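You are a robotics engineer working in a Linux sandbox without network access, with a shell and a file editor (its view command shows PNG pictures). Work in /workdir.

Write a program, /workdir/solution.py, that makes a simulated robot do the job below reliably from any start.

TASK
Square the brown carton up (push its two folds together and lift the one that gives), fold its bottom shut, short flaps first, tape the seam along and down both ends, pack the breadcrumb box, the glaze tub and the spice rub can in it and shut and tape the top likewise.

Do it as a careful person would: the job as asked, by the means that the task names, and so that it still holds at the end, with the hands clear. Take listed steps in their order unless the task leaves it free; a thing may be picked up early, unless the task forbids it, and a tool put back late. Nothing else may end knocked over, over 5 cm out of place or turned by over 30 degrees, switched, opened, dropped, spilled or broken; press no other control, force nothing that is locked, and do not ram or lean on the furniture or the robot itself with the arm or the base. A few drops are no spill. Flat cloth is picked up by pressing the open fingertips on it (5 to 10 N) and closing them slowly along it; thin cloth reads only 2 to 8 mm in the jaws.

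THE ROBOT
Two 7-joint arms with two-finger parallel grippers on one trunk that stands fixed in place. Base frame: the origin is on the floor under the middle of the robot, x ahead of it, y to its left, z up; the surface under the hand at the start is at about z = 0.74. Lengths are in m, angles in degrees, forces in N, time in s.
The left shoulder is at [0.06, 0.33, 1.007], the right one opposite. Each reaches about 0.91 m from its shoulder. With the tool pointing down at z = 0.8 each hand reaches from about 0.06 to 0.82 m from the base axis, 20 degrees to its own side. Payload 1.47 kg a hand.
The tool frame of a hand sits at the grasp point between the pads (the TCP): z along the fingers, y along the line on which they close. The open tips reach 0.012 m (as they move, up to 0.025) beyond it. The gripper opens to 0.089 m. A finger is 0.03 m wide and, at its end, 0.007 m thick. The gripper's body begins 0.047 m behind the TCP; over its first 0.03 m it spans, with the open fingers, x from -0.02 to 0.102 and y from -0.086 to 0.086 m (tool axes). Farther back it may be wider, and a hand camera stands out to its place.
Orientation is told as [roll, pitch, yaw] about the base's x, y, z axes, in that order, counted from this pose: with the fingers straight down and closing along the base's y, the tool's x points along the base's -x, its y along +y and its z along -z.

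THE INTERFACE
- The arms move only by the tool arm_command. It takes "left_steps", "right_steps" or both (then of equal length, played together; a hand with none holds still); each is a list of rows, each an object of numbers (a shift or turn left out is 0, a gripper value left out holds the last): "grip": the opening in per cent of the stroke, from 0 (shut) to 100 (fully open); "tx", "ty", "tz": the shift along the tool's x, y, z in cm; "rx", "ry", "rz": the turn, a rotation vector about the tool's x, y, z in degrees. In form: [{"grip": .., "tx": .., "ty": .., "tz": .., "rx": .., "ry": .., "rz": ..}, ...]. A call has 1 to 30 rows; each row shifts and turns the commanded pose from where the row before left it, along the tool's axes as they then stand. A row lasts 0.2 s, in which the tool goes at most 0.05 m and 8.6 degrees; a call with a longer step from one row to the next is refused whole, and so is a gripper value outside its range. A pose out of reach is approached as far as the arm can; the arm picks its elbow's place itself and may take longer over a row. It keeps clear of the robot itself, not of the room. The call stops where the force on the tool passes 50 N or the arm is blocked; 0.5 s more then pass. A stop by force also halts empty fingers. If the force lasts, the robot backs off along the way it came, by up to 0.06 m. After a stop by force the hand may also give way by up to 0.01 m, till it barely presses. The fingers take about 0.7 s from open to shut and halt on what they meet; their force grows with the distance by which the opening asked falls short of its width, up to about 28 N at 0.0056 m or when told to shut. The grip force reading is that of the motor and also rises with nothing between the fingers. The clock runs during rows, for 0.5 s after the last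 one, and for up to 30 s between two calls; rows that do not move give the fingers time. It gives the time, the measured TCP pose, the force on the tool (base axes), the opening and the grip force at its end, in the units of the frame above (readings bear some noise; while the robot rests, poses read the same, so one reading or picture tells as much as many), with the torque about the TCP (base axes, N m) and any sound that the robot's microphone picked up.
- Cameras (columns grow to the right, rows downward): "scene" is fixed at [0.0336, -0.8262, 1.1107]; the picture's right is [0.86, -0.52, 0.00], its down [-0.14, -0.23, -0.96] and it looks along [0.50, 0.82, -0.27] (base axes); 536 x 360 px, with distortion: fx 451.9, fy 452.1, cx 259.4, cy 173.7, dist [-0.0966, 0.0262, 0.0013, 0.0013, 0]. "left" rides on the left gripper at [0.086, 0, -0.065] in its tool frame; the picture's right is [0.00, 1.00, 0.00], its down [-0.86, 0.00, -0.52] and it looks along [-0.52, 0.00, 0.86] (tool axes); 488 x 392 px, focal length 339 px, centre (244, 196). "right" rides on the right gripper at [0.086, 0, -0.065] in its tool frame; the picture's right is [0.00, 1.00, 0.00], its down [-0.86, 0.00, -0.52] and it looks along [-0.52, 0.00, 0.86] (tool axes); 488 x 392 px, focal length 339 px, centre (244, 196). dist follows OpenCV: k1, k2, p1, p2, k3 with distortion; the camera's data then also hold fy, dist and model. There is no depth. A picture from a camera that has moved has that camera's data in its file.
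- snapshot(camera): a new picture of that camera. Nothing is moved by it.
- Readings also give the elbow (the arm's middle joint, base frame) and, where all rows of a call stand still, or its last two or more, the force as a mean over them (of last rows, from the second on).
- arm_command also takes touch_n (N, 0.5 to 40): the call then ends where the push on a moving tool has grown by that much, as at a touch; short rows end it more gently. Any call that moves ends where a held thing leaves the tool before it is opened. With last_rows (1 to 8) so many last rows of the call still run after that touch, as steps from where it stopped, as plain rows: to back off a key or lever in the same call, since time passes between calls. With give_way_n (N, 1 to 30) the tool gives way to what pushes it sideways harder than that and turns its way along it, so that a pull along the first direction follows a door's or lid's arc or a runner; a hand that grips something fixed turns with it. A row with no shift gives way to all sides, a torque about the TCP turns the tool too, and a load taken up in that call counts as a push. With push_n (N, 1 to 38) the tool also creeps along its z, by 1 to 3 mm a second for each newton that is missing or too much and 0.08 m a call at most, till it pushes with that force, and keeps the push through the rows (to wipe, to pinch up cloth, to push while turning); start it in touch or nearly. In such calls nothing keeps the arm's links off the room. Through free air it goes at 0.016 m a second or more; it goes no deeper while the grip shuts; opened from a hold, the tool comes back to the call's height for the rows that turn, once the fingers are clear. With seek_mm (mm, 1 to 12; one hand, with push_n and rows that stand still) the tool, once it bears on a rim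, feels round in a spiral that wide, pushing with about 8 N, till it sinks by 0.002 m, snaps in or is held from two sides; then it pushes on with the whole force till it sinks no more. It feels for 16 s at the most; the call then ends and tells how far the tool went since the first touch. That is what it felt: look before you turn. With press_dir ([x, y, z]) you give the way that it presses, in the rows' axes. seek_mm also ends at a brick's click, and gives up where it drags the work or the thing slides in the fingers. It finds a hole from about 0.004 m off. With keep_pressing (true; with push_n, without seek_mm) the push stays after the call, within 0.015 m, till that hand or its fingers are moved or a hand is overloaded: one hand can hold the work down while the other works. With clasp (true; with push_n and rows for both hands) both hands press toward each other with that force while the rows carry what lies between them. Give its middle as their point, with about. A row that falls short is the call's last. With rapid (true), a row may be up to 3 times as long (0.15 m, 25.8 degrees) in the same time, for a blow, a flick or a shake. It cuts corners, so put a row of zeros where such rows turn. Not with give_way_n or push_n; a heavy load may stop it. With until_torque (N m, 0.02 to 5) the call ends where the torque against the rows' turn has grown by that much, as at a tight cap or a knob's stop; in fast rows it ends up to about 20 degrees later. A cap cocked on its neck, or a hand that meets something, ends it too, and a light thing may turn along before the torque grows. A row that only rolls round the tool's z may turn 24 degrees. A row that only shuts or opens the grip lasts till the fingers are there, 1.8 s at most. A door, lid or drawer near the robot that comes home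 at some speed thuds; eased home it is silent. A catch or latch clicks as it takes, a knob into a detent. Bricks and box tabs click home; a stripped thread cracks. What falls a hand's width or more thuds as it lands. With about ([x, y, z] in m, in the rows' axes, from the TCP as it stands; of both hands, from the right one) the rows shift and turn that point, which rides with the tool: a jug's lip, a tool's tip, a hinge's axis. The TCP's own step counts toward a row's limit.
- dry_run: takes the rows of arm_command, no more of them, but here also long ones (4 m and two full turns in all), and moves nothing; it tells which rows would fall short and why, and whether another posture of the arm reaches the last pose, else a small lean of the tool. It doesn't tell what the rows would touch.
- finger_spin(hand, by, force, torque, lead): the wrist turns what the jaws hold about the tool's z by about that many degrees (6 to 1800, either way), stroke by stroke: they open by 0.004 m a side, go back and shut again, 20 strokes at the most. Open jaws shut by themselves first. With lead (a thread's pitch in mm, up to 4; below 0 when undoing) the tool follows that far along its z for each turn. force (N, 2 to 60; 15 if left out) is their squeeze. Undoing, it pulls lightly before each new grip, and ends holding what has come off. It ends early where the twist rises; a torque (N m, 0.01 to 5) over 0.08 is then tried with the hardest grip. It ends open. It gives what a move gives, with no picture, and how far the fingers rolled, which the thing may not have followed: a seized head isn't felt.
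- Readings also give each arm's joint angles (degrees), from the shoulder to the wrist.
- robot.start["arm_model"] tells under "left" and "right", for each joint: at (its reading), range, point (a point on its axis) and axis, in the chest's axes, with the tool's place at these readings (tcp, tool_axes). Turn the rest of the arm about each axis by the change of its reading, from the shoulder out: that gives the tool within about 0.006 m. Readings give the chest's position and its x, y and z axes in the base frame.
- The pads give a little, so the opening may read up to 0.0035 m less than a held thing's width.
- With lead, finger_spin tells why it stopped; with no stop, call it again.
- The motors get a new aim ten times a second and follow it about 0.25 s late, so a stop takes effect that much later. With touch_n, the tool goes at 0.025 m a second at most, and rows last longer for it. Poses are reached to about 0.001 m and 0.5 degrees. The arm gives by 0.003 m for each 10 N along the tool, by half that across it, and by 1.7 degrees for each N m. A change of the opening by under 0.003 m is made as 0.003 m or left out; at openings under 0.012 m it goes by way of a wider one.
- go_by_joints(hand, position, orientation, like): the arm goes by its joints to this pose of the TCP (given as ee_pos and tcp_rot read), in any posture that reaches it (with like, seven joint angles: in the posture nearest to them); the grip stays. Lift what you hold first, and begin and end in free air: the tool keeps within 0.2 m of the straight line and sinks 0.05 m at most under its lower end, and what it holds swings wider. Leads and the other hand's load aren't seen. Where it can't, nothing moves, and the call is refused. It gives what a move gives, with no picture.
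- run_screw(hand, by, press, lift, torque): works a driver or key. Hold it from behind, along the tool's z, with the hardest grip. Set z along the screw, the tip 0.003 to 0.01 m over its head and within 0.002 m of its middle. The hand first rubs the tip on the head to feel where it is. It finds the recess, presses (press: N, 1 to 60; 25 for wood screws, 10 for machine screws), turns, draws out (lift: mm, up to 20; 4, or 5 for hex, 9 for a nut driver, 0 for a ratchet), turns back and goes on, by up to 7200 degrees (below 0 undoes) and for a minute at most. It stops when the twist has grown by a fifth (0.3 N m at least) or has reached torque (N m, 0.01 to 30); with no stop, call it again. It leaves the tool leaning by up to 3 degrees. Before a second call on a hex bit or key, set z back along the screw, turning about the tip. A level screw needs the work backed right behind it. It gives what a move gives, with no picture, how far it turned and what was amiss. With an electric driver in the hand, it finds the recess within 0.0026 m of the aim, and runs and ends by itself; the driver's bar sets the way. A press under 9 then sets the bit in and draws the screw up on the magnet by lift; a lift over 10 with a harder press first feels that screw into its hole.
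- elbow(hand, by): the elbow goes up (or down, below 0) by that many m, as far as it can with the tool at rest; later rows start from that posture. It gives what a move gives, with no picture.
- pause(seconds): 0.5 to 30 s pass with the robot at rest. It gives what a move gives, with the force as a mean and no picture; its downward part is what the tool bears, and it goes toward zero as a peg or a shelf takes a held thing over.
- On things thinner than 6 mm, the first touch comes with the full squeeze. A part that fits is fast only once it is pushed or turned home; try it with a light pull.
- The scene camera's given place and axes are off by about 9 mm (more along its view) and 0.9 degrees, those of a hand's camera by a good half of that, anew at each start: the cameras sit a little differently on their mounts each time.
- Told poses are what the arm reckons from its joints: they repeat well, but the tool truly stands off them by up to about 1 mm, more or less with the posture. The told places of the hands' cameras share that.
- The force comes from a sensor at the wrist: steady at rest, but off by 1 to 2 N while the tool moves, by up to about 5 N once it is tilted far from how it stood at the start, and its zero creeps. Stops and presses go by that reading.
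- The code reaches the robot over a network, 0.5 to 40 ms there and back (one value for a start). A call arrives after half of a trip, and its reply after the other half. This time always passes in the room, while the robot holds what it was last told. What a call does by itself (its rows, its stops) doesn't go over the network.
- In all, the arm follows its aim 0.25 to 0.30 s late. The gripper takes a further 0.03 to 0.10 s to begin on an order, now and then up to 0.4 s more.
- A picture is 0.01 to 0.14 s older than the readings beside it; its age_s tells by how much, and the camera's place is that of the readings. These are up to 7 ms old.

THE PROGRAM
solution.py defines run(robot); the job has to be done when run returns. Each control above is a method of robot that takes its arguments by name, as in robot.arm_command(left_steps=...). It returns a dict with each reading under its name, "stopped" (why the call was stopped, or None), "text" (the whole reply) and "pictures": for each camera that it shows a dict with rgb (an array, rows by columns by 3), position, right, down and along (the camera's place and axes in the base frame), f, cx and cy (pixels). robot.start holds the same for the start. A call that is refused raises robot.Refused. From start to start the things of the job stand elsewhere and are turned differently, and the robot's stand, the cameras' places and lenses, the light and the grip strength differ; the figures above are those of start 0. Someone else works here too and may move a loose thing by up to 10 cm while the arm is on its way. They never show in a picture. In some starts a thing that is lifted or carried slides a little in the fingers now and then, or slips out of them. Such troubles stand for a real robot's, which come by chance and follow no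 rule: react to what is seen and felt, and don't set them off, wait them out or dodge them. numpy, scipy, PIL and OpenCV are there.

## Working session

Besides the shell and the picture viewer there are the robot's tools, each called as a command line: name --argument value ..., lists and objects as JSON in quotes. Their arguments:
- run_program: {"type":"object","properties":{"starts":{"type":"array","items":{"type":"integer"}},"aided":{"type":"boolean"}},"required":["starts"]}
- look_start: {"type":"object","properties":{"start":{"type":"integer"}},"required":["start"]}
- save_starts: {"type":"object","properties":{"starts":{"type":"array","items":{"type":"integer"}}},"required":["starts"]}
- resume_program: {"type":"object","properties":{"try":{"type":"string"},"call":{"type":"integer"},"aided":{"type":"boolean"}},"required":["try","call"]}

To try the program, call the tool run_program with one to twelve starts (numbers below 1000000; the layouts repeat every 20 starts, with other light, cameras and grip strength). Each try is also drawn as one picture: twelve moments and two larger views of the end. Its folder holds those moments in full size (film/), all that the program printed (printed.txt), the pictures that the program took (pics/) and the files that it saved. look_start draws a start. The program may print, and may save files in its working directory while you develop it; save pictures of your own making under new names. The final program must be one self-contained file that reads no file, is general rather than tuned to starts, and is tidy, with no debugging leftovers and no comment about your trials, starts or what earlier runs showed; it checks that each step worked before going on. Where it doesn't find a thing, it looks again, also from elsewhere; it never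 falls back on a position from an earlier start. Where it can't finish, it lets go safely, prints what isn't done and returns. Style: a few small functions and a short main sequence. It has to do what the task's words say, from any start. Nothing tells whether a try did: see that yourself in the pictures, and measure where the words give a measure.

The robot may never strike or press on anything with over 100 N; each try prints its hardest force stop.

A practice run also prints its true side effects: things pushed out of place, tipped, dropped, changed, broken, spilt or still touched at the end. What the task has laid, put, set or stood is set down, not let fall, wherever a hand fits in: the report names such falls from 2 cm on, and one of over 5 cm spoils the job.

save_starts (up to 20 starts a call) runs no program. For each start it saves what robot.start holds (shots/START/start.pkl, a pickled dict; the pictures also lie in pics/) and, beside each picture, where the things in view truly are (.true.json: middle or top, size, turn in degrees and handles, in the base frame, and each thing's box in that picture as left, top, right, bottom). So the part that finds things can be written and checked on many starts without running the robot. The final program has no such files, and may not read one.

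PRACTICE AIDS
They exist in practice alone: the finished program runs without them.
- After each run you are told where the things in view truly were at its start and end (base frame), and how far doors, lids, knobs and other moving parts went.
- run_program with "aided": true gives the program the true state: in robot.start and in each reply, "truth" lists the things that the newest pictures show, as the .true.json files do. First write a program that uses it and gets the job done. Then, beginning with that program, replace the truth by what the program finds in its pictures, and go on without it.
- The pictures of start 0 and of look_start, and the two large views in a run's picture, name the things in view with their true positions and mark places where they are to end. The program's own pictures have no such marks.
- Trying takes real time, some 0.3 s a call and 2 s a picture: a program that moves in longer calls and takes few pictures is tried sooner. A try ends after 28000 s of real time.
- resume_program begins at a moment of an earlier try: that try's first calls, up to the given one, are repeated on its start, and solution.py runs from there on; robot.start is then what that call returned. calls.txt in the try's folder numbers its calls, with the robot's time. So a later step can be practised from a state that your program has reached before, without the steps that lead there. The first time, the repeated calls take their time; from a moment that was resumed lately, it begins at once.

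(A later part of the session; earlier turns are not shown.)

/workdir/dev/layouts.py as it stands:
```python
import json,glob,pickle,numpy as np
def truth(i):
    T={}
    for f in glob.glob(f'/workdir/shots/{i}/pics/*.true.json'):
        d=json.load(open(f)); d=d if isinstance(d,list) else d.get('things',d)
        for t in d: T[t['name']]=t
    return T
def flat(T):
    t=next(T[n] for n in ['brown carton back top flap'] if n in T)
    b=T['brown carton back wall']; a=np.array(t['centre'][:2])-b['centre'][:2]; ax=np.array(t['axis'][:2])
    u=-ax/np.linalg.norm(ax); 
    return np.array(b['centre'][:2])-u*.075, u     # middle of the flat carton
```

```bash
cd /workdir; cat src/7_*.py
```

```text
# ---------------------------------------------------------------- steps

LYING = carton_shape(OPEN, OPEN, TABLE + HALF_WIDE, turn(X, 90))
ON_END = carton_shape(OPEN, SHUT, TABLE + HALF_LONG, np.column_stack([Z, -X, -Y]))


class End(NamedTuple):
    """One end of the carton while it is uppermost."""
    name: str
    lower: tuple        # the flaps at the other end
    height: float       # of the walls' middle
    peak: float         # how far its short flaps can be bent
    leftmost: float     # y of the place where it is taped, on a narrow table

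    def shape(self, short=0, long=0):
        return carton_shape((short, long), self.lower, self.height)

    @property
    def top(self):
        return self.height + LONG_HINGE + CARD / 2

    @property
    def clear(self):
        """A height at which the fingers pass over its upright flaps."""
        return self.top + 0.125


BOTTOM = End("bottom", OPEN, ON_FLAPS, 137, -0.07)
TOP = End("top", SHUT, ON_BOTTOM, 128, -0.02)
SET, ROOF, SPREAD = 75, 50, -22     # where flaps spring back to: folded short, folded long and spread long ones


def make_room(scene):
    """Slides the flat carton on the table if something stands too near one of its folds."""
    def plan(place):
        moves = sorted(itertools.product(np.arange(-0.08, 0.05, 0.02), (-0.02, 0, 0.02), range(-16, 17, 8)),
                       key=lambda move: np.linalg.norm(np.multiply(move, (1, 1, 0.003))))
        wanted = [(u, v, -0.005) for u in np.linspace(-0.18, 0.18, 7) for v in np.linspace(-0.126, 0.126, 7)]
        goal = scene.roomiest([Place(*np.add(place, move)) for move in moves],
                              wanted + [(u, v, 0.034) for u in (-0.181, 0.181) for v in (-0.015, 0.015)])
        return {hand: [Pose(spot.point(-0.1 * SIDE[hand], z=TABLE + TIP + 0.02), frame(-Z, spot.across))
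                       for spot in (place, goal)] for hand in HANDS}

    hands, (start, goal) = scene.hands, plan(scene.places[CARTON])["left"]
    if np.linalg.norm(goal.p - start.p) < 0.001:
        return
    paths = plan(scene.approach(CARTON, plan, TABLE + 0.12, grip=0))
    for hand in HANDS:
        hands.press(hand, -Z, 5, 0.022)
    hands.move({hand: [path[1].at_height(hands.aim[hand].p[2])] for hand, path in paths.items()}, step=0.008)
    scene.find(FLAT)


def pinch(hands, poses_at, gaps, way, newtons):
    """Narrows the gap between the hands and the carton until they press on it from both sides."""
    free = hands.force("right") - hands.force("left")
    for gap in gaps:
        hands.move(poses_at(gap), step=0.005)
        force = (hands.force("right") - hands.force("left") - free) @ way / 2
        if force > newtons:
            break
    if force < 2:
        raise Trouble("the carton was not felt between the hands")
    return gap


def square(scene):
    """Pinches the flat carton between its folds, opens it and bends it till it stays square."""
    hands, end = scene.hands, scene.squaring_spot()

    def beside(place, gap=0.007):
        return by_hand([pinch_poses(place, 0, 0, gap)])

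    def plan(place):
        return {hand: beside(place)[hand] + path + [path[-1].at_height(TABLE + 0.21)]
                for hand, path in squaring_paths(place, end, 0.007).items()}

    make_room(scene)
    start = scene.approach(CARTON, plan, TABLE + 0.12, grip=0)
    pinch(hands, lambda gap: beside(start, gap), np.arange(0.002, -0.0045, -0.001), start.along, 6)
    paths = squaring_paths(start, end, 0)
    with scene.making(LYING):
        hands.move(part(paths, 0, -20), step=0.02)
        hands.wait(10)
        hands.move(part(paths, -20), step=0.02)
        hands.move({"left": [hands.aim["left"].moved(-end.along * 0.02)],
                    "right": [hands.aim["right"].moved(end.along * 0.03 + Z * 0.015)]}, step=0.006)
        scene.places[CARTON] = end


def tumble(scene, wanted, facing, goal, half_width, heights, pitches):
    """Clasps the carton between both hands, which face it turned by an angle, and tips its near end up."""
    hands = scene.hands

    def paths(place, gap):
        start = place._replace(heading=place.heading + facing)
        motions, z = tipping(start, goal, heights, 0.02), max(heights[0], TABLE + 0.1)
        return {hand: carried(motions, clasp_grasp(start, hand, half_width + gap, z, pitch))
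                for hand, pitch in zip(HANDS, pitches)}

    def plan(place):
        wide, tight = paths(place, 0.027), paths(place, 0)
        return {hand: [path[0], *tight[hand], path[-1], path[-1].at_height(heights[1] + 0.13)]
                for hand, path in wide.items()}

    place = scene.approach(CARTON, plan, heights[0] + 0.13, grip=55)
    hands.move(part(paths(place, 0.009), 0, 1), step=0.006)
    gap = pinch(hands, lambda gap: part(paths(place, gap), 0, 1), (0.006, *np.arange(0.003, -0.007, -0.0015)),
                toward(X, Y, place.heading + facing), 2)
    with scene.making(wanted):
        hands.move(part(paths(place, gap), 1), step=0.03, clasp=True, push_n=5)
        hands.move(part(paths(place, 0.027), -1), step=0.008)
        scene.places[CARTON] = goal


def stand_up(scene):
    tumble(scene, BOTTOM.shape(), 0, scene.folding_spot(), HALF_LONG, (TABLE + HALF_WIDE, ON_FLAPS), (40, 40))


def lay_over(scene):
    spot = scene.taping_spot(BOTTOM.leftmost)
    farthest = min(scene.leaflet.foot(0.17), scene.leaflet.foot(-0.4)) - 0.125      # the wrists swing out behind it
    goal = Place(min(spot.x + 0.04, farthest), np.clip(spot.y - 0.025, -0.15, -0.11), -90)
    tumble(scene, ON_END, 90, goal, HALF_WIDE, (ON_FLAPS, TABLE + HALF_LONG), (24, 42))


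def carry(scene, plan, height, wanted, goal):
    """Takes the carton by a flap at the first pose of a planned path and sets it down at the last."""
    hands = scene.hands
    path = plan(scene.approach(CARTON, lambda place: {"right": [backed(plan(place)[0], 0.06)] + plan(place)}, height, 40))
    hands.move({"right": path[:1]}, step=0.015)
    hands.take("right", 0.0005, 0.008)
    with scene.making(wanted):
        hands.move({"right": path[:-1]}, step=0.025)
        hands.move({"right": path[-1:]}, step=0.006)
        hands.release("right", 0.033)
        hands.move({"right": [backed(hands.aim["right"], 0.05)]}, step=0.025)
        scene.places[CARTON] = goal


def open_upward(scene):
    """Stands the carton on its bottom by one long flap."""
    goal = scene.folding_spot()

    def plan(place):
        motions = tipping(place, goal._replace(heading=goal.heading - 90), (TABLE + HALF_LONG, ON_BOTTOM), 0.02)
        spot = place.point(CARD / 2 - HALF_WIDE, -0.112, TABLE + HALF_LONG + 0.025)
        return carried(motions, Pose(spot, frame(toward(-Z, place.across, 43), Z)))

    carry(scene, plan, TABLE + 0.26, TOP.shape(), goal)


def swivel(scene, end, goal):
    """Turns and shifts the standing carton to a place by its far long flap, unless it is there."""
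    def plan(place):
        spots = [Place(*(place + np.subtract(goal, place) * k)) for k in np.linspace(0, 1, 12)]
        poses = [Pose(spot.point(0, HALF_WIDE - CARD / 2, end.top + 0.06), frame(-Z, -spot.along)) for spot in spots]
        return poses[:1] + [pose.moved(Z * 0.008) for pose in poses] + poses[-1:]

    for _ in range(ATTEMPTS):
        scene.places[CARTON] = scene.places[CARTON].facing(-130)
        if scene.places[CARTON].distance(goal) < 0.035:
            return
        carry(scene, plan, end.clear, scene.shapes[CARTON], goal)
    raise Trouble("the carton does not come to its place")


def bend(hands, paths, seconds):
    """Bends flaps along paths, holds them while their creases set and lets them spring back."""
    hands.move(part(paths, 0, 1))
    free = {hand: hands.force(hand) for hand in HANDS}
    hands.move(paths, step=0.02)
    felt = min(np.linalg.norm(hands.force(hand) - free[hand]) for hand in HANDS)
    hands.wait(seconds)
    hands.move({hand: path[::-1][:len(path) * 2 // 3 + 1] for hand, path in paths.items()}, step=0.02)
    if felt < 1.5:
        raise Trouble("a flap was not felt")


def spread_long_flaps(scene):
    """Bends the top's long flaps outward to let a hand in, while a finger backs the opposite wall."""
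    def paths(place, hand):
        return {**backing_paths(place, TOP.height), hand: long_flap_paths(place, TOP.height, 20, -50, 25, -1)[hand]}

    def plan(place):
        return {hand: paths(place, "left")[hand] + paths(place, "right")[hand] for hand in HANDS}

    swivel(scene, TOP, scene.folding_spot())
    place = scene.approach(CARTON, plan, TOP.clear, grip=0)
    for hand in HANDS:
        bend(scene.hands, paths(place, hand), 2)
    scene.find(TOP.shape(0, SPREAD))


def raise_long_flaps(scene):
    def plan(place):
        return long_flap_paths(place, TOP.height, SPREAD - 20, 7, 20)

    bend(scene.hands, plan(scene.approach(CARTON, plan, TOP.clear, grip=0)), 2)
    scene.shapes[CARTON] = TOP.shape()


def fold_short_flaps(scene, end):
    """Folds both at once, so that the carton stays put."""
    def plan(place):
        return flap_paths(place.along, place.point(z=end.height + SHORT_HINGE), HALF_LONG, -20, end.peak, 22)

    swivel(scene, end, scene.folding_spot())
    paths = plan(scene.approach(CARTON, plan, end.clear, grip=0))
    with scene.making(end.shape(SET)):
        bend(scene.hands, paths, 3)


def turn_seam(scene, end):
    swivel(scene, end, scene.taping_spot(end.leftmost))


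def fold_long_flaps(scene, end):
    """Folds the left long flap while the right hand keeps the short ones down, then the right one."""
    hands = scene.hands

    def plan(place):
        hold = Pose(place.point(0, 0.03, end.height + SHORT_HINGE), frame(-Z, place.across))
        left, right = (edge_flap_path(place, end.height, hand, range(0, 89, 4)) for hand in HANDS)
        return {"left": [left[0].moved(Z * 0.02)] + left,
                "right": [hold.moved(Z * 0.04), hold, hold.at_height(end.clear), right[0].at_height(end.clear)] + right}

    left, right = plan(scene.approach(CARTON, plan, end.clear, grip={"left": 0, "right": 100})).values()
    with scene.making(end.shape(SET, ROOF)):
        free = hands.force("left")
        hands.move({"left": left[1:2], "right": right[1:2]}, step=0.008)
        hands.move({"left": left[1:18]}, step=0.015)
        hands.move({"right": right[2:3]})
        hands.move({"right": [right[3], right[4].moved(Z * 0.01)]}, grip=0)
        hands.move({"left": left[18:]}, step=0.015)
        hands.press("left", -Z, 10, 0.02, free)
        hands.move({"right": right[4:]}, step=0.015)
        hands.wait(3)


# ---------------------------------------------------------------- packing

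GRIPPER_BODY = np.vstack([block((-0.022, 0.022), (-0.078, 0.078), [-0.055]), block([0.11], (-0.04, 0.04), [-0.07]),
                          block([-0.04], (-0.03, 0.03), [-0.14])])


def hand_fits(scene, grasp):
    """Tells whether the open hand keeps clear of the other things at a grasp."""
    carton = scene.places[CARTON]
    fingers = grasp.p + block((-FINGER, FINGER), (-0.045, 0.045), [0]) @ grasp.R.T
    body = grasp.p + GRIPPER_BODY @ grasp.R.T
    along, across = np.abs((body - carton.point()) @ np.column_stack([carton.along, carton.across])).T
    return (np.all((along > HALF_LONG + 0.008) | (across > HALF_WIDE + 0.04))
            and all(scene.leaflet.gap(point) > 0.015 for point in body)
            and all(scene.room(vec(*point[:2], 0)) > 0.003 for point in fingers))


def packing_choice(scene, good, along, cameras):
    """The hand and the headings of its camera, at the good and in the carton, that strain the arm least."""
    carton, seen = scene.places[CARTON], scene.places[good.name]
    least, best = np.inf, None
    for hand, ahead in (("left", -45), ("right", 45)):
        headings = ahead + np.array([0, -45, 45, -90, 90, -135, 135])
        if good is BOX:
            headings = {round(seen.facing(heading).heading) for heading in headings}
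        for heading, camera in itertools.product(headings, cameras):
            goal = Place(*carton.point(along)[:2], ahead + (carton.heading + camera - ahead + 180) % 360 - 180)
            path = packing_path(good, seen, heading, goal)
            if least > 1.5 and hand_fits(scene, path[0]):
                effort = scene.hands.effort(hand, path) + 3 * (hand == "right")
                if effort < least:
                    least, best = effort, (hand, heading, goal)
    return best


def pull_carton_from(scene, good):
    """Draws the carton by its right short flap away from a good that has come to lie too near it."""
    carton = scene.places[CARTON]
    way = np.sign((carton.point() - scene.places[good.name].point()) @ carton.along)
    goal = Place(*carton.point(0.06 * way)[:2], -90)

    def plan(place):
        return [Pose(spot.point(HALF_LONG - CARD / 2, 0, TOP.top + 0.055), frame(-Z, spot.across))
                for spot in (place, goal, goal)]

    carry(scene, plan, TOP.clear, scene.shapes[CARTON], goal)


def put_in(scene, good, hand, heading, goal):
    """Takes a good and lowers it into the carton by feel, or takes it back if it does not go in."""
    def plan(place):
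        return {hand: packing_path(good, place, place.facing(heading).heading if good is BOX else heading, goal)}

    hands = scene.hands
    _, *high, low, _ = plan(scene.approach(good.name, plan, TABLE + 0.13, grip=85))[hand]
    hands.take(hand, 0.044, 0.058)
    hands.move({hand: high}, step=0.035)
    hands.move({hand: [low]}, step=0.008, touch_n=3.5)
    if hands.aim[hand].p[2] > low.p[2] + 0.052:
        hands.move({hand: high[::-1]}, step=0.035)
        raise Trouble("the way into the carton is barred")
    hands.release(hand, 0.005)
    hands.shift(hand, Z * 0.02, step=0.007)
    hands.move({hand: high[-1:]}, step=0.03, grip=45)


def seen_inside(scene, good):
    """Tells whether a look from above shows a good's colour in the carton."""
    carton = scene.places[CARTON]
    floor = [[carton.point(u, v, TABLE + 0.04) for u in np.arange(-0.1, 0.1, 0.004)]
             for v in np.arange(-0.07, 0.07, 0.004)]
    views = scene.views_from({"left": [((carton.x, carton.y + 0.05, 1.22), carton[:2], -80)]})
    return any(np.sum(view.sample(colour_map(view, good.colour), floor) > 0.5) > 25 for view in views)


def pack(scene, good, along, cameras):
    """Sets a good into the carton at a spot along it, with the hand's camera at one of some angles to that way."""
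    choice = packing_choice(scene, good, along, cameras)
    if choice is None:
        pull_carton_from(scene, good)
        raise Trouble(f"there was no room to take the {good.name}")
    with scene.making(scene.shapes[CARTON]):
        put_in(scene, good, *choice)
    if not seen_inside(scene, good):
        scene.find(good)
        raise Trouble(f"the {good.name} is not in the carton")
    del scene.places[good.name]


# ---------------------------------------------------------------- taping

RIPS = {"up": 2, "half": 2, "on": 5, "down": 2}     # at least so often the tape is heard on each stretch


def hold_seam(scene, end):
    """Presses the long flaps shut with the left hand and tells where that leaves the seam."""
    def plan(place):
        return {"left": [seam_pose(place, end.top + 0.07)] + seam_path(place, end.top)}

    hands = scene.hands
    place = scene.approach(CARTON, plan, end.top + 0.1, grip=80)
    free = hands.force("left")
    hands.move({"left": [seam_pose(place, end.top + 0.008)]}, step=0.01)
    hands.press("left", -Z, 16, 0.02, free)
    hands.holding_down.add("left")
    seam, contrast = seam_line(scene.view("left"), place, end.top)
    if contrast > 0.1:      # else tape hides it, and then the flaps were flat and did not shift the carton
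        scene.places[CARTON] = seam
    return scene.places[CARTON]


def steady_carton(hands, place, end):
    """Moves the left hand from the seam to the edge of the top, where the tape gun passes it."""
    steady = steadying_pose(place, end.top)
    hands.move({"left": seam_path(place, end.top)[1:]}, step=0.03)
    hands.swing("left", [steady.moved(vec(0, 0.15, 0.08)), steady])
    hands.move({"left": [steady.moved(Z * 0.04), steady.moved(Z * 0.005)]}, step=0.025, grip=60)
    hands.press("left", -Z, 14, 0.025)


def lay_gun_down(scene, way):
    hands, home = scene.hands, gun_lift(scene.gun_home)[::-1]
    hands.move({"right": [*way, home[0], home[1].moved(Z * 0.03)]}, step=0.035)
    hands.move({"right": [*home[1:], home[-1].moved(-Z * 0.01)]}, touch_n=12)
    hands.release("right", 0.023)
    scene.places[GUN.name], scene.gun_home = scene.gun_home, None


def put_gun_back(scene):
    """Finds the tape gun if it was lost on its way, and takes it back to its place."""
    def plan(gun):
        paths = [fetching_path(gun, side, scene.places[CARTON], home, unwind) for unwind in (0, 360)]
        return {"right": min(paths, key=lambda path: hands.effort("right", path))}

    hands, home = scene.hands, scene.gun_home
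    if home is None:
        return
    side = 1 if scene.find(GUN, GUN_OVER) is GUN else -1
    path = plan(scene.approach(GUN.name, plan, BOTTOM.clear, grip=45))
    hands.take("right", 0.017, 0.032)
    hands.move(part(path, 1, -1), step=0.02)
    hands.move(part(path, -1), touch_n=10)
    hands.release("right", 0.023)
    scene.places[GUN.name] = home
    if scene.find(GUN, GUN_OVER) is not GUN or scene.places[GUN.name].distance(home) > 0.04:
        raise Trouble("the tape gun does not lie as it did")
    scene.gun_home = None


def bring_gun(scene, place, end):
    """Brings the gun behind the carton; gives its way from there, corrected for how it sits in the fingers."""
    def plan(gun):
        return {"right": gun_lift(gun) + sum(legs.values(), []) + gun_lift(gun)[::-1]}

    hands, legs = scene.hands, taping_legs(place, end.top)
    gun = scene.approach(GUN.name, plan, TABLE + 0.15, grip=50)
    hands.take("right", 0.017, 0.027)
    scene.gun_home = gun
    view, tool = scene.view("right"), hands.pose("right")
    hands.move({"right": gun_lift(gun) + legs["come"][:-1]}, step=0.035)
    sag = gun_sag(view, scene.view("right"), tool)
    if abs(sag) > 10:
        lay_gun_down(scene, legs["come"][:1])
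        raise Trouble("the tape gun slid in the fingers")
    return taping_legs(place, end.top, sag)


def run_gun(scene, place, end, legs):
    """Rolls the gun up the far wall, along the seam and down the near wall, listening for the tape."""
    hands = scene.hands
    hands.move({"right": legs["come"][1:]}, step=0.02)
    free = hands.force("right")
    try:
        for name, push, way_out in (("up", place.along, legs["come"][1::-1]), ("half", -Z, legs["come"][1::-1]),
                                    ("on", -Z, legs["leave"][1:]), ("down", -place.along, legs["leave"])):
            if name == "on":
                steady_carton(hands, place, end)
            hands.heard.clear()
            hands.press("right", push, 6.5, 0.04, free, give=0.001 if push[2] == 0 else 0.0004)
            depth = (hands.aim["right"].p - legs[name][0].p) @ push
            hands.move({"right": [pose.moved(push * depth) for pose in legs[name][1:]]}, step=0.005)
            if hands.heard["rip"] < RIPS[name]:
                raise Trouble("the tape did not come off the roll")
        scene.taped.add(end.name)
    finally:
        if "right" in hands.carrying:
            hands.move({"right": way_out[:1]}, step=0.012)
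            lay_gun_down(scene, way_out[1:])


def tape(scene, end):
    """Holds the long flaps shut with the left hand while the right one tapes them."""
    hands = scene.hands
    if end.name not in scene.taped:
        put_gun_back(scene)
        place = hold_seam(scene, end)
        run_gun(scene, place, end, bring_gun(scene, place, end))
        hands.shift("left", Z * 0.05 - place.across * 0.03)
        hands.holding_down.clear()
    scene.find(end.shape(*SHUT))


# ---------------------------------------------------------------- the job

JOB = [("look over the table", Scene.survey),
       ("square the carton", square),
       ("stand it bottom up", stand_up),
       ("fold the bottom's short flaps", fold_short_flaps, BOTTOM),
       ("turn the bottom's seam to the tape gun", turn_seam, BOTTOM),
       ("fold the bottom's long flaps", fold_long_flaps, BOTTOM),
       ("tape the bottom", tape, BOTTOM),
       ("put the tape gun back", put_gun_back),
       ("lay the carton over", lay_over),
       ("stand it top up", open_upward),
       ("spread the top's long flaps", spread_long_flaps),
       ("pack the breadcrumb box", pack, BOX, 0, (90, -90)),
       ("pack the glaze tub", pack, TUB, 0.066, (180,)),
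       ("pack the spice rub can", pack, CAN, -0.066, (0,)),
       ("raise the top's long flaps", raise_long_flaps),
       ("fold the top's short flaps", fold_short_flaps, TOP),
       ("turn the top's seam to the tape gun", turn_seam, TOP),
       ("fold the top's long flaps", fold_long_flaps, TOP),
       ("tape the top", tape, TOP),
       ("put the tape gun back", put_gun_back)]
```

```bash
cd /workdir; cat dev/go.py dev/x2.py dev/tail.py; cat dev/sum.sh dev/s.sh dev/mk.sh
```

```text
"""go.py [last=N] [snap=1,2] [rows=N] [halt=0] [from=RUN:STEP] -> solution.py with the dev tail"""
import sys,glob,pickle,base64,ast
a=dict(x.split('=') for x in sys.argv[1:]); first,state,n0=0,'',0
if 'from' in a:
    run,first=a['from'].split(':'); first=int(first); d=glob.glob(f'/workdir/runs/{run}*')[0]
    raw=open(f'{d}/state{first:02d}.pkl','rb').read(); n0=pickle.loads(raw)['n']; state=base64.b64encode(raw).decode(); print('resume',d.split('/')[-1],'call',n0)
s=''.join(open(f).read() for f in sorted(glob.glob('/workdir/src/*.py')))
if 'exp' in a: s+=open('/workdir/dev/'+a['exp']+'.py').read()+f"\nJOB[{a.get('at',first)}]=('experiment',experiment)\n"; a['last']=a.get('at',first)  # at=N
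s+=f"\nN0={n0}; FIRST={first}; LAST={a.get('last',99)}; SNAP=[{a.get('snap','')}]; SNAP_ROWS={a.get('rows',1)}; CHUNK={a.get('chunk',99)}; HALT={a.get('halt',1)}; END_SNAP={a.get('end',1)}; REFUSED_COUNTS=0; EYE={a.get('eye',0)}; SHOWS={a.get('shows',1)}; STATE='{state}'\n"+open('/workdir/dev/tail.py').read()
ast.parse(s); open('/workdir/solution.py','w').write(s)

def experiment(scene):
    scene.gun_home = scene.places[GUN.name]
    put_gun_back(scene)


# ================================================================ dev tail
import base64, pickle, traceback, time
from PIL import Image
np.set_printoptions(precision=3, suppress=True, linewidth=250)
LOG = open('log.txt', 'w'); TRUTH = {}; ARMS = {}; LASTQ = {}; DEV = dict(n=N0, step=-1, fit=0)
def log(*a): print(*a, file=LOG, flush=True)
def where():
    fs = [f for f in traceback.extract_stack() if f.name not in ('where', 'call', 'run', '<lambda>', 'move', 'wrapped', 'best_fit', 'attempt', '__exit__', 'approach', 'making') and f.filename == __file__]
    return '>'.join(f.name for f in fs if f.name != 'tape' or f is fs[0])
def carton_truth(T):
    o = ''
    walls = [T.get(n) for n in ('brown carton', 'brown carton back wall', 'brown carton left wall', 'brown carton right wall')]
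    c = [None if w is None else np.array(w['centre']) for w in walls]
    mid = (c[0] + c[1]) / 2 if c[0] is not None and c[1] is not None else (c[2] + c[3]) / 2 if c[2] is not None and c[3] is not None else None
    if mid is not None: o += f' mid={mid}'
    if walls[0]: o += f" yaw={walls[0].get('yaw')} tilt={walls[0].get('tilt')}"
    o += ' ' + ' '.join(''.join(w[0] for w in n.split()[2:-1]) + ('W' if 'wall' in n else '') + '=%.0f' % t['now'] for n, t in sorted(T.items()) if 'now' in t and n.startswith('brown'))
    return o
def truth_of(name, T):
    if name == 'carton': return carton_truth(T)
    return ' '.join(f"{t['centre']} yaw={t.get('yaw')} tilt={t.get('tilt')}" for n, t in T.items() if name in n and 'centre' in t)
class Proxy:
    def __init__(s, robot): s.r = robot; s.Refused = robot.Refused; s.start = dict(robot.start)
    def __getattr__(s, name):
        def call(**k):
            rows = max(len(k.get(h + '_steps', [])) for h in HANDS)
            if DEV['step'] in SNAP and rows > CHUNK and not any(w in where() for w in ('withdraw', 'ready', 'find')):
                for i in range(0, rows, CHUNK):
                    r = call(**{a: b[i:i + CHUNK] if a.endswith('_steps') else b for a, b in k.items()})
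                    if r['stopped']: break
                return r
            try: r = getattr(s.r, name)(**k)
            except s.r.Refused as e:
                DEV['n'] += REFUSED_COUNTS; log('   REFUSED', name, where(), str(e)[:300]); raise
            DEV['n'] += 1
            if name == 'snapshot':
                TRUTH.clear(); TRUTH.update({t['name']: t for t in r.get('truth') or []})
                log(DEV['n'], 'snap', k['camera'], *([carton_truth(TRUTH)] if k['camera'] == 'scene' else [])); return r
            opts = {a: (len(b) if a.endswith('steps') else b) for a, b in k.items() if a not in ('position', 'orientation', 'like')}
            o = f"{DEV['n']} {r['t']:.1f} {where()} " + ' '.join(f"{a.replace('_steps', '')}={b}" for a, b in opts.items())
            for h in HANDS:
                o += f" |{h[0].upper()} {np.array(r[h + '_ee_pos'])} F{np.round(r[h + '_wrist_force'], 1)} w{r[h + '_grip_width'] * 1000:.1f}"
                q = np.array(r[h + '_joint angles']); st = ARMS[h].strain(q)
                if len(k.get(h + '_steps', [])) > 1 and h in LASTQ and not r['stopped']:
                    e = LASTQ[h]; W = ARMS[h].forward(e)[0]
                    for row in k[h + '_steps']:
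                        W = Pose(W.p + W.R @ vec(row['tx'], row['ty'], row['tz']) / 100, W.R @ Rotation.from_rotvec([row['rx'], row['ry'], row['rz']], degrees=True).as_matrix())
                        e = None if e is None else ARMS[h].solve(W, e, .04)
                    if e is None or np.abs(e - q).max() > 7: o += f" DEVIATES from{LASTQ[h].round().astype(int)} emu{None if e is None else e.round().astype(int)} real{q.round().astype(int)}"
                LASTQ[h] = q
                if st > 6 and DEV['step']: o += f' STRAIN{st:.0f}'
                if name == 'go_by_joints' and k['hand'] == h and np.abs(q - k['like']).max() > 8: o += f" OTHER{np.round(k['like']).astype(int)}"
                if name == 'go_by_joints' and k['hand'] == h or st > 6 and DEV['step'] or r['stopped'] and 'block' in r['stopped']: o += f" q{np.round(r[h + '_joint angles']).astype(int)}"
            if 'run_gun' in where() or 'steady' in where():
                Pr = Pose(np.array(r['right_ee_pos']), Rotation.from_euler('xyz', r['right_tcp_rot'], degrees=True).as_matrix() @ TOOL_DOWN); pl = DEV['scene'].places['carton']; d = Pr.p + Pr.R @ ROLLER - pl.point()
                o += f" ROLLER {d @ pl.along * 1000:.0f} {(d[2] - (BOTTOM if DEV['step'] < 9 else TOP).top) * 1000:.0f} e{np.degrees(np.arctan2(-Pr.R[2, 0], -Pr.R[:, 0] @ pl.along)):.0f}"
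            if where().endswith(('take>shift', 'take')): o += f" GRIP{max(r['left_grip_force'], r['right_grip_force'])}"
            notes = [l for l in r['text'].split('\n') if not l.startswith(('t:', 'left_', 'right_', 'chest', 'stops so', 'left joints allow', 'right joints allow', 'stopped'))]
            log(o.replace('  ', ' ').replace('[ ', '['), *([f"STOP {r['stopped']}"] if r['stopped'] else []), *[n[:200] for n in notes])
            if name == 'arm_command' and DEV['step'] in SNAP and not EYE and rows >= SNAP_ROWS and not any(w in where() for w in ('withdraw', 'ready', 'find')): s.snapshot(camera='scene')
            if EYE and rows >= EYE and DEV['step'] in SNAP and 'scene' in DEV:
                for h in list(DEV['scene'].hands.carrying):
                    s.snapshot(camera=h); g = TRUTH.get('red tape gun')
                    if g: Pr = Pose(np.array(r['right_ee_pos']), Rotation.from_euler('xyz', r['right_tcp_rot'], degrees=True).as_matrix() @ TOOL_DOWN); log('   INHAND', (Pr.R.T @ (g['centre'] - Pr.p) * 1000).round(), g.get('yaw'), g.get('tilt'), 'T', np.round(Pr.R.T @ r['right_wrist_torque'], 2))
            return r
        return call
real_fit = best_fit
def best_fit(views, shapes, starts):
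    t0 = time.process_time(); fit, shape, place = real_fit(views, shapes, starts)
    if shape is None: log('   FIT none', shapes[0].name); return fit, shape, place
    DEV['fit'] += 1
    log(f"   FIT#{DEV['fit']} {where()} {shape.name}[{[s is shape for s in shapes].index(True)}/{len(shapes)}] {fit:.2f} {np.array(place)} from {np.array(starts[0])} ({len(views)} views {time.process_time() - t0:.1f}s) TRUE {truth_of(shape.name, TRUTH)}")
    if len(views) < 7 or fit < .9:
        ims = []
        for v in views[-4:]:
            im = v.rgb.copy(); cv2.drawContours(im, cv2.findContours((silhouette(v, shape, place) == 2).astype(np.uint8), cv2.RETR_LIST, cv2.CHAIN_APPROX_NONE)[0], -1, (0, 255, 255), 1); ims.append(im)
        Image.fromarray(np.hstack(ims)).save(f"fit{DEV['fit']:02d}.jpg", quality=88)
        pickle.dump([(v.hand, {k: x for k, x in v.picture.items()}) for v in views] + [dict(TRUTH), tuple(starts[0])], open(f"fit{DEV['fit']:02d}.pkl", 'wb'))
    return fit, shape, place
real_seam = seam_line
def seam_line(view, place, top):
    r = real_seam(view, place, top); DEV['fit'] += 1; log(f"   SEAM#{DEV['fit']} {r[1]:.3f} {np.array(r[0])} from {np.array(place)} TRUE {carton_truth(TRUTH)}")
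    pickle.dump([(view.hand, dict(view.picture)), dict(TRUTH), tuple(place)], open(f"fit{DEV['fit']:02d}.pkl", 'wb')); return r
real_sag = gun_sag
def gun_sag(before, after, tool):
    r = real_sag(before, after, tool); g = TRUTH.get('red tape gun') or {}; log('   SAG', r, 'TRUE tilt', g.get('tilt')); return r
real_sample = View.sample
def sample(view, layer, grid):
    r = real_sample(view, layer, grid)
    if len(grid) == 36 or len(grid) == 35:
        DEV['fit'] += 1; log(f"   INSIDE#{DEV['fit']}", np.sum(r > .5), *[np.sum(real_sample(view, colour_map(view, g.colour), grid) > .5) for g in GOODS]); Image.fromarray(view.rgb).save(f"inside{DEV['fit']:02d}.jpg", quality=90)
    if len(grid) == 6:
        DEV['fit'] += 1; log(f"   TAPE#{DEV['fit']}", np.round(np.linalg.norm(np.median(r[:, :3], axis=1) - np.median(r[:, 3:], axis=1), axis=1), 2)); im = view.rgb.copy()
        for u, v in view.project(np.array(grid)).reshape(-1, 2): cv2.circle(im, (int(u + .5), int(v + .5)), 1, (0, 0, 255), -1)
        Image.fromarray(im).save(f"tape{DEV['fit']:02d}.png")
    return r
View.sample = sample
def freeze(v):
    return ('Leaflet', tuple(v)) if isinstance(v, Leaflet) else ('Place', tuple(v)) if isinstance(v, Place) else ('Shape', tuple(v)) if isinstance(v, Shape) else v if isinstance(v, Counter) else {k: freeze(x) for k, x in v.items()} if isinstance(v, dict) else v
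def thaw(v):
    if isinstance(v, Counter): return v
    if isinstance(v, tuple) and v and isinstance(v[0], str) and v[0] == 'Leaflet': return Leaflet(*v[1])
    if isinstance(v, np.ndarray) and v.shape == (2,): return Leaflet(v, .2)
    if isinstance(v, tuple) and v and isinstance(v[0], str) and v[0] == 'Shape': return {s.name: s for s in (GUN, *GOODS)}.get(v[1][0]) or Shape(*v[1])
    return Place(*v[1]) if isinstance(v, tuple) and v and isinstance(v[0], str) and v[0] == 'Place' else {k: thaw(x) for k, x in v.items()} if isinstance(v, dict) else v
def tape_shows(scene, end, side):
    """Tells whether tape, which is yellower than card or gleams, covers one half of the seam and runs down that end."""
    place = scene.places[FLAT.name]
    pose = eye_pose(place.point(side * 0.235, z=1.13), place.point(side * 0.09, z=0.86), 90 + side * 65)
    scene.hands.ready({"right": [pose]}, grip=100)
    view = scene.view("right")
    place = refine([view], end.shape(*SHUT), place)
    spots = [(along, end.top) for along in (0.01, 0.035, 0.06, 0.085)] + [(HALF_LONG, end.top - z) for z in (0.018, 0.032)]
    grid = [[place.point(side * along, across, z) for across in (-0.008, 0, 0.008, -0.055, -0.045, 0.045, 0.055)]
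            for along, z in spots]
    _, yellow, light = tints(view)
    looks = view.sample(np.dstack([yellow, np.log(light) / 2]), grid)
    return np.all(np.linalg.norm(np.median(looks[:, :3], axis=1) - np.median(looks[:, 3:], axis=1), axis=1) > 0.1)


real_tape = tape
def tape(scene, end):
    real_tape(scene, end)
    if SHOWS:
        for side in (1, -1):
            try: tape_shows(scene, end, side)
            except Trouble as e: log('   TAPE view failed', e)
for n in (6, 18): JOB[n] = (JOB[n][0], tape, JOB[n][2]) if JOB[n][1] is real_tape else JOB[n]
class Until(BaseException): pass
def dev_step(n, step):
    def wrapped(scene, *args):
        if n < FIRST: return
        if n == FIRST and STATE and DEV['step'] < 0:
            st = pickle.loads(base64.b64decode(STATE)); vars(scene).update(thaw(st['scene'])); scene.hands.clear = st['clear']; scene.hands.arms['left'].wall = st.get('wall', .5)
        DEV['scene'] = scene; DEV['step'] = n; ARMS['left'].wall = scene.hands.arms['left'].wall
        if n == 1: log('WALL', ARMS['left'].wall, 'LEAFLET', scene.leaflet)
        if DEV.get('saved') != n: DEV['saved'] = n; pickle.dump(dict(n=DEV['n'], scene=freeze({k: v for k, v in vars(scene).items() if k != 'hands'}), clear=scene.hands.clear, wall=scene.hands.arms['left'].wall,
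                         model={k: scene.hands.robot.start[k] for k in ('arm_model', 'chest position')}), open(f'state{n:02d}.pkl', 'wb'))
        if n > LAST: raise Until
        log(f'==== {n} {JOB[n][0]} (after call {DEV["n"]})')
        try: return step(scene, *args)
        except Exception as e:
            log('!!!!', repr(e), '' if isinstance(e, Trouble) else traceback.format_exc()); HALT and print('!!', n, repr(e)[:150])
            if HALT: scene.hands.robot.snapshot(camera='scene'); raise Until
            raise
        finally:
            if n and END_SNAP: scene.hands.robot.snapshot(camera='scene')
    return wrapped
for n, job in enumerate(JOB): JOB[n] = (job[0], dev_step(n, job[1]), *job[2:])
real_print = print
def print(*a, **k):
    real_print(*a, **k)
    if 'file' not in k: log('PRINT', *a)
real_run = run
def run(robot):
    robot = Proxy(robot)
    if STATE: robot.start.update(pickle.loads(base64.b64decode(STATE))['model'])
    ARMS.update({h: Arm(robot.start, h) for h in HANDS})
    try: real_run(robot)
    except Until: pass
#!/bin/bash
# sum.sh RUN : compact summary
for d in /workdir/runs/$1*; do echo "== $(basename $d)"; grep -h "PRINT\|!!!!\|REFUSED" $d/log.txt | cut -c1-160
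grep -h "INSIDE#\|SAG\|SEAM#" $d/log.txt | sed 's/ \[.*//; s/ TRUE.*//; s/#[0-9]*//' | tr -s ' ' | tr '\n' ';'; echo
echo "GRIP" $(grep -ho "GRIP[0-9.]*" $d/log.txt | head -1 | cut -c5-) "finds" $(grep -c "FIT#.*find" $d/log.txt) "minfit" $(grep -h "FIT#.*find" $d/log.txt | sed 's/.*\] \([01]\.[0-9]*\) .*/\1/' | sort | head -3) "| still" $(grep -h "FIT#.*still" $d/log.txt | sed 's/.*\] \(-\?[01]\.[0-9]*\) .*/\1/' | sort -n | head -3) "| leant" $(grep -c leant $d/log.txt) "DEV" $(grep -c DEVIATES $d/log.txt) "STRAIN" $(grep -ho "STRAIN[0-9]*" $d/log.txt | cut -c7- | sort -n | tail -1)
grep -h STOP $d/log.txt | sed 's/^\([0-9]*\) [0-9.]* \([^ ]*\) .*STOP/\1 \2/' | grep -v "held thing left" | grep -v "lay_gun_down.*as much\|put_in .*as much" | cut -c1-150
done
#!/bin/bash
/workdir/dev/lg.sh "$1" "${2:-====}" 400 | grep -v "${3:-withdraw\|swing\|ready}" | sed 's/ [bflr][bt]=-\?[01]\b//g; s/ w0.0//g; s/snap scene//; s/ [lr]W=[0-9]*//g; s/ from \[[^]]*\]//; s/ ([0-9]* views [0-9.]*s)//; s/F\[-\?\.\?[0-9]\? \?-\?0\?\.[0-9]\? -\?0\?\.[0-9]\? -\?0\?\.[0-9]\?\]//g; s/F\[-\?0\?\.[0-9]\? -\?0\?\.[0-9]\? -\?0\?\.[0-9]\?\]//g; s/left=/l/; s/right=/r/; s/  */ /g' | cut -c1-${4:-200}
#!/bin/bash
cd /workdir; cat "$@" > solution.py; python3 -c "import ast;ast.parse(open('solution.py').read())"
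```

```bash
cd /workdir; python3 dev/go.py from=068_start58:6 exp=x2 snap=6 rows=3 chunk=12 shows=0; nproc; cat dev/fake.py | head -120
```

```text
resume 068_start58 call 136
2
"""kinematic stand-in for the robot: checks code and postures over the 20 layouts"""
import warnings; warnings.simplefilter('ignore')
import sys,pickle,glob,time,traceback
sys.path.insert(0,'/workdir/dev')
from layouts import truth,flat
for f in sorted(glob.glob('/workdir/src/*.py')): exec(compile(open(f).read(),f,'exec'))
import os; VERB=os.environ.get('V'); LIM=float(os.environ.get('LIM',4)); STEPS=eval(os.environ.get('STEPS','range(99)'))
GUNS={0:(.45,-.43,10),2:(.40,-.46,10),4:(.53,-.40,10),6:(.54,-.44,10),8:(.42,-.42,20),10:(.42,-.4,10),11:(.47,-.42,36),16:(.47,-.40,10),17:(.623,-.383,5),18:(.5,-.45,20),19:(.55,-.36,10)}
class Fake:
    class Refused(Exception): pass
    def __init__(s,i):
        s.start=pickle.load(open(f'/workdir/shots/{i}/start.pkl','rb')); s.A={h:Arm(s.start,h) for h in HANDS}
        s.q={h:np.array(s.start[h+'_joint angles']) for h in HANDS}; s.P={h:s.A[h].forward(s.q[h])[0] for h in HANDS}; s.t=0; s.near=s.handle=1; s.gun=0; s.why={}; s.worst={h:0 for h in HANDS}; s.g=dict(left=.089,right=.089)
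        s.start=dict(s.start,**s.reply())
    def reply(s):
        r=dict(t=s.t,stopped=None,text='heard: rip, rip, rip, rip, rip')
        for h in HANDS:
            r[h+'_ee_pos']=s.P[h].p; r[h+'_tcp_rot']=Rotation.from_matrix(s.P[h].R@TOOL_DOWN).as_euler('xyz',degrees=True)
            r[h+'_joint angles']=s.q[h]; r[h+'_wrist_force']=s.P[h].p*0+np.random.randn(3)*30; r[h+'_grip_width']=s.g[h]
        return r
    def arm_command(s,**k):
        for i in range(30):
            for h,r in [(h,k[h+'_steps'][i]) for h in HANDS if i<len(k.get(h+'_steps',[]))]:
                d=vec(r['tx'],r['ty'],r['tz'])/100; w=vec(r['rx'],r['ry'],r['rz']); assert np.linalg.norm(d)<=.05 and np.linalg.norm(w)<=8.6
                P=s.P[h]; s.P[h]=Pose(P.p+P.R@d,P.R@Rotation.from_rotvec(w,degrees=True).as_matrix())
                q=s.A[h].solve(s.P[h],s.q[h],.03)
                if q is None: raise Trouble(f'{h} out of reach at {s.P[h].p.round(3)} q={s.q[h].round()}')
                s.q[h]=q; s.see(h,'rows')
        s.t+=.5+.2*max(len(k.get(h+'_steps',[])) for h in HANDS); return s.reply()
    def pause(s,seconds): s.t+=seconds; return s.reply()
    def see(s,h,how):
        A=s.A[h]; q=s.q[h]; w=A.strain(q)
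        def body(h):
            P,pts,ax=s.A[h].forward(s.q[h]); wr=P.p-.25*P.R[:,2]
            return np.vstack([P.p-np.outer(np.linspace(.07,.25,6),P.R[:,2]),np.linspace(pts[5],pts[3],8)])
        d=np.linalg.norm(body('left')[:,None]-body('right'),axis=2).min()
        if d<s.near: s.near=d; s.nearwhy=(np.unravel_index(np.linalg.norm(body('left')[:,None]-body('right'),axis=2).argmin(),(14,14)),s.P['left'].p.round(2),s.P['right'].p.round(2),s.q['left'].round(),s.q['right'].round())
        if h=='right' and any(f.name=='run_gun' for f in traceback.extract_stack()) or s.gun:
            P,pts,ax=s.A['right'].forward(s.q['right']); e=P.p-.118*P.R[:,0]-pts[2]; s.handle=min(s.handle,np.linalg.norm(e-ax[2]*(e@ax[2])))
        P,pts,ax=A.forward(q); L=s.leaf
        balls=[(P.p,.02),(P.p-.06*P.R[:,2],.05),(P.p+P.R@vec(.086,.025,-.075),.025),(P.p+P.R@vec(.086,-.025,-.075),.025),(P.p-.14*P.R[:,2],.05),(P.p-.21*P.R[:,2],.045),(P.p-.28*P.R[:,2],.045),(pts[5],.055),(pts[5]+.05*ax[5],.05),(pts[5]-.05*ax[5],.05),(pts[5]*.7+pts[3]*.3,.05)]
        for n,(c,r) in enumerate(balls):
            u=(c-L.point())@L.along; v=(c-L.point())@L.across+.0965-.02; z=c[2]-TABLE; t=np.clip((v*.5+z*.866),0,.305)
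            d=np.linalg.norm([max(0,abs(u)-.21),v-t*.5,z-t*.866])-r
            if d<s.lf[0]: s.lf=(d,h[0]+str(n)+(f'{c.round(2)}' if VERB else ''))
        if w>s.worst[h]:
            _,pts,ax=A.forward(q); s.worst[h]=w
            fn=[f.name+':'+str(f.lineno) for f in traceback.extract_stack() if 'src/' in f.filename]
            s.why[h]=f"{how} {'>'.join(fn[:4])} p={s.P[h].p.round(2)} q={q.round().astype(int)} elbow y={pts[3][1]:.2f} z={pts[3][2]:.2f} out={(pts[3]+.1*ax[3])[1]:.3f}"
    def go_by_joints(s,hand,position,orientation,like):
        s.t+=1+np.abs(s.q[hand]-like).max()/60; s.q[hand]=np.array(like); s.P[hand]=s.A[hand].forward(s.q[hand])[0]; s.see(hand,'joints'); return s.reply()
def setup(i):
    T=truth(i); R=Fake(i); S=Scene(Hands(R)); c,u=flat(T)
    tp=lambda n:Place(*T[n]['centre'][:2],T[n]['yaw'])
    P={'carton':Place(*c,np.degrees(np.arctan2(u[1],u[0]))),'tape gun':tp('red tape gun') if 'red tape gun' in T else Place(*GUNS[i]),**{g.name:tp(g.name) for g in GOODS}}
    L=tp('carton leaflet') if 'carton leaflet' in T else {11:Place(.738,-.011,-86),13:Place(.812,-.056,-78),15:Place(.824,-.035,-106),17:Place(.799,-.048,-91),18:Place(.734,-.148,-90)}[i]
    R.leaf=L; R.lf=(1,''); f=L.point(0,-.0965); a=L.along[0]/L.along[1]
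    def survey(s): [s.hands.swing(h, [Pose(vec(0.47, y, 1.13), frame(-Z, -Y))]) for h,y in (('right',-.28),('left',.18))]; a_=s.hands.arms['left']; a_.wall=R.A['left'].wall=max(a_.wall,{2:.496,4:.6,10:.59,19:.6,17:.61,7:.55,8:.55,1:.55}.get(i,0)); s.views_from(OUTLOOKS); s.places=P; s.leaflet=Leaflet(vec(a,f[0]-a*f[1]),L.y+.22)
    JOB[0]=('survey',survey); return R,S
Scene.view=lambda s,h:None
Scene.identify=lambda s,v,shapes:s.shapes.__setitem__(shapes[0].name,shapes[0]) or True
gun_sag=lambda *a:4
colour_map=lambda *a:0
seam_line=lambda v,place,top:(place,1)
best_fit=lambda v,shapes,starts:(1,shapes[0],starts[0])
refine=lambda v,sh,p:p
tints=lambda v:(1,1,1)
class V0:
    def sample(s,l,g): return np.ones(99)
Scene.view=lambda s,h:V0()
Hands.take=lambda s,h,*a:s.carrying.__setitem__(h,0)
Hands.press=lambda s,h,d,*a,**k:s.shift(h,d*.01)
def pinch(hands,poses_at,gaps,way,n): hands.move(poses_at(0),step=.005); return 0
real_postures=Arm.postures
NAMES='J1 J2 J3 J4 J5 J6 J7 straight J4hi wrist swivel low in wall pole'.split()
def terms(A,joints):
    _, points, axes = A.forward(joints); housing = points[3] + 0.1 * axes[3]
    return f"q={joints.round().astype(int)} p={A.forward(joints)[0].p.round(2)} out={housing[1]:.3f}/{A.wall:.2f} ey={points[3][1]:.2f} ez={points[3][2]:.2f}"
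def explain(A,path,now):
    global MOST_STRAIN
    keep=MOST_STRAIN; MOST_STRAIN=300; F=real_postures(A,path,now); MOST_STRAIN=keep; o=''
    for st,q in F[:2]:
        poses=path[:1]
        for pose in path[1:]: poses+=poses[-1].line_to(pose,poses[-1].steps_to(pose,.05,12))
        w=(0,q); sw=A.swing_strain(now,q)
        for P in poses:
            q=A.solve(P,q)
            if q is None: break
            if A.strain(q)>w[0]: w=(A.strain(q),q)
        o+=f'\n        best {st:.0f} swing {sw:.0f} {terms(A,w[1])}'
    return o or ' none'
real_swing=Hands.swing
def swing(s,hand,path):
    try: real_swing(s,hand,path)
    except Trouble as e: raise Trouble(str(e)+explain(s.arms[hand],path,s.joints(hand)))
Hands.swing=swing
real_choice=packing_choice; CH=[]
def packing_choice(scene,good,*a):
    t=time.process_time(); r=real_choice(scene,good,*a); assert r,good.name; CH.append(f"{good.name[0]}({scene.places[good.name].x:.2f},{scene.places[good.name].y:.2f}){r[0][0].upper()}{r[1]:.0f}>{r[2].heading:.0f}/{time.process_time()-t:.0f}s"); return r
def one(i):
    CH.clear(); return one_(i)+(' '+' '.join(CH) if VERB or os.environ.get('CH') else '')
def one_(i):
    R,S=setup(i); o=f'{i:2d}'
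    for n,(name,step,*args) in enumerate(JOB):
        R.worst={h:0 for h in HANDS}; R.near=R.handle=1; R.lf=(1,'')
        if n not in STEPS: break
        for _ in range(6):
            try: step(S,*args); break
            except Trouble as e: o+=f'\n     [{name}: {e}]'; R.q={h:np.array(R.start[h+'_joint angles']) for h in HANDS}; R.P={h:R.A[h].forward(R.q[h])[0] for h in HANDS}; S.hands.aim=dict(R.P); S.hands.reading=R.reply(); return o
        w=max(R.worst.values())
        h=HANDS[R.worst["right"]==w]
        if w>LIM: o+=f'\n   {n}{h[0]} {w:.0f} {R.why[h]}' if VERB else f' {n}{h[0].upper()}:{w:.0f}'
        if R.near<.115 and n!=10: o+=f' {n}near{R.near:.2f}'+(str(R.nearwhy) if VERB else '')
        if R.lf[0]<float(os.environ.get('LF',.025)): o+=f' {n}LEAF{R.lf[1]}:{R.lf[0]*1000:.0f}'
        if R.handle<.14: o+=f' {n}gun{R.handle:.3f}'
        if n==0: o+=' S=%.2f %.2f F=%.2f %.2f W=%.2f %.2f %.0f'%(*S.squaring_spot()[:2],*S.folding_spot()[:2],*S.taping_spot(TOP.leftmost))
    return o+f' t={R.t:.0f}'
if __name__=='__main__':
    from multiprocessing import Pool
    for r in Pool(2).imap(one,[int(a) for a in sys.argv[1:]] or range(20)): print(r,flush=True)
```

resume_program --try "068_start58" --call 161 --aided true

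```text
start 58: the program ran to its end; ended at 376 s after 53 calls; force stops 0; side effects: none; picture: runs/070_start58/film.png
truly, at the start (base frame, m): brown carton middle [0.447, -0.071, 0.742], turned -105.0 degrees; breadcrumb box middle [0.314, 0.137, 0.76], turned -82.0 degrees; brown carton inside top [0.404, -0.059, 0.818], turned -105.0 degrees; glaze tub middle [0.437, 0.143, 0.761], turned -179.0 degrees; spice rub can middle [0.356, 0.241, 0.758], turned -142.0 degrees; brown carton back wall middle [0.408, -0.216, 0.751], turned to 178.0 degrees (shut 90.0, open 0.0); brown carton left wall middle [0.454, -0.042, 0.748], turned to 2.0 degrees (shut 90.0, open 0.0); brown carton back top flap middle [0.494, -0.238, 0.751], turned to 0.0 degrees (shut 90.0, open 0.0); brown carton front top flap middle [0.533, -0.093, 0.742], turned to 0.0 degrees (shut 90.0, open 0.0); brown carton left top flap middle [0.537, -0.063, 0.748], turned to 0.0 degrees (shut 90.0, open 0.0); brown carton right wall middle [0.401, -0.245, 0.744], turned to 2.0 degrees (shut 90.0, open 0.0); brown carton back bottom flap middle [0.323, -0.193, 0.751], turned to 0.0 degrees (shut 90.0, open 0.0); brown carton front bottom flap middle [0.361, -0.048, 0.742], turned to 0.0 degrees (shut 90.0, open 0.0); brown carton left bottom flap middle [0.372, -0.02, 0.748], turned to 0.0 degrees (shut 90.0, open 0.0); brown carton right top flap middle [0.483, -0.267, 0.744], turned to -0.0 degrees (shut 90.0, open 0.0); brown carton right bottom flap middle [0.319, -0.223, 0.744], turned to -0.0 degrees (shut 90.0, open 0.0)
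truly, at the end (base frame, m): brown carton middle [0.391, -0.024, 0.866], turned -161.0 degrees; breadcrumb box middle [0.314, 0.137, 0.76], turned -82.0 degrees; brown carton inside top [0.416, -0.096, 0.911], turned -161.0 degrees; brown carton front bottom flap middle [0.401, -0.053, 0.94], turned to 53.1 degrees (shut 90.0, open 0.0); brown carton left bottom flap middle [0.477, -0.073, 0.914], turned to 88.8 degrees (shut 90.0, open 0.0); brown carton back bottom flap middle [0.425, -0.142, 0.94], turned to 53.2 degrees (shut 90.0, open 0.0); brown carton right bottom flap middle [0.348, -0.121, 0.914], turned to 88.8 degrees (shut 90.0, open 0.0); brown carton back wall middle [0.435, -0.171, 0.866], turned to 92.6 degrees (shut 90.0, open 0.0); brown carton left wall middle [0.514, -0.062, 0.866], turned to 87.4 degrees (shut 90.0, open 0.0); brown carton right wall middle [0.312, -0.132, 0.866], turned to 87.4 degrees (shut 90.0, open 0.0); red tape gun middle [0.465, -0.479, 0.769], turned 12.0 degrees; brown carton back top flap middle [0.435, -0.17, 0.778], turned to 1.3 degrees (shut 90.0, open 0.0); brown carton front top flap middle [0.391, -0.024, 0.778], turned to 0.2 degrees (shut 90.0, open 0.0)
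truly, parts that move: brown carton back wall turns from 90 (shut) to 0 (open) degrees: 178 at the start, 92.6 to 178 on the way, 92.6 at the end; brown carton left wall turns from 90 (shut) to 0 (open) degrees: 2 at the start, 2 to 87.4 on the way, 87.4 at the end; brown carton back top flap turns from 90 (shut) to 0 (open) degrees: 0 at the start, 0 to 1.3 on the way, 1.3 at the end; brown carton front top flap turns from 90 (shut) to 0 (open) degrees: 0 at the start, 0 to 0.2 on the way, 0.2 at the end; brown carton left top flap turns from 90 (shut) to 0 (open) degrees: 0 at the start, 0 to 0 on the way, 0 at the end; brown carton right wall turns from 90 (shut) to 0 (open) degrees: 2 at the start, 2 to 87.4 on the way, 87.4 at the end; brown carton back bottom flap turns from 90 (shut) to 0 (open) degrees: 0 at the start, 0 to 53.2 on the way, 53.2 at the end; brown carton front bottom flap turns from 90 (shut) to 0 (open) degrees: 0 at the start, 0 to 53.1 on the way, 53.1 at the end
```

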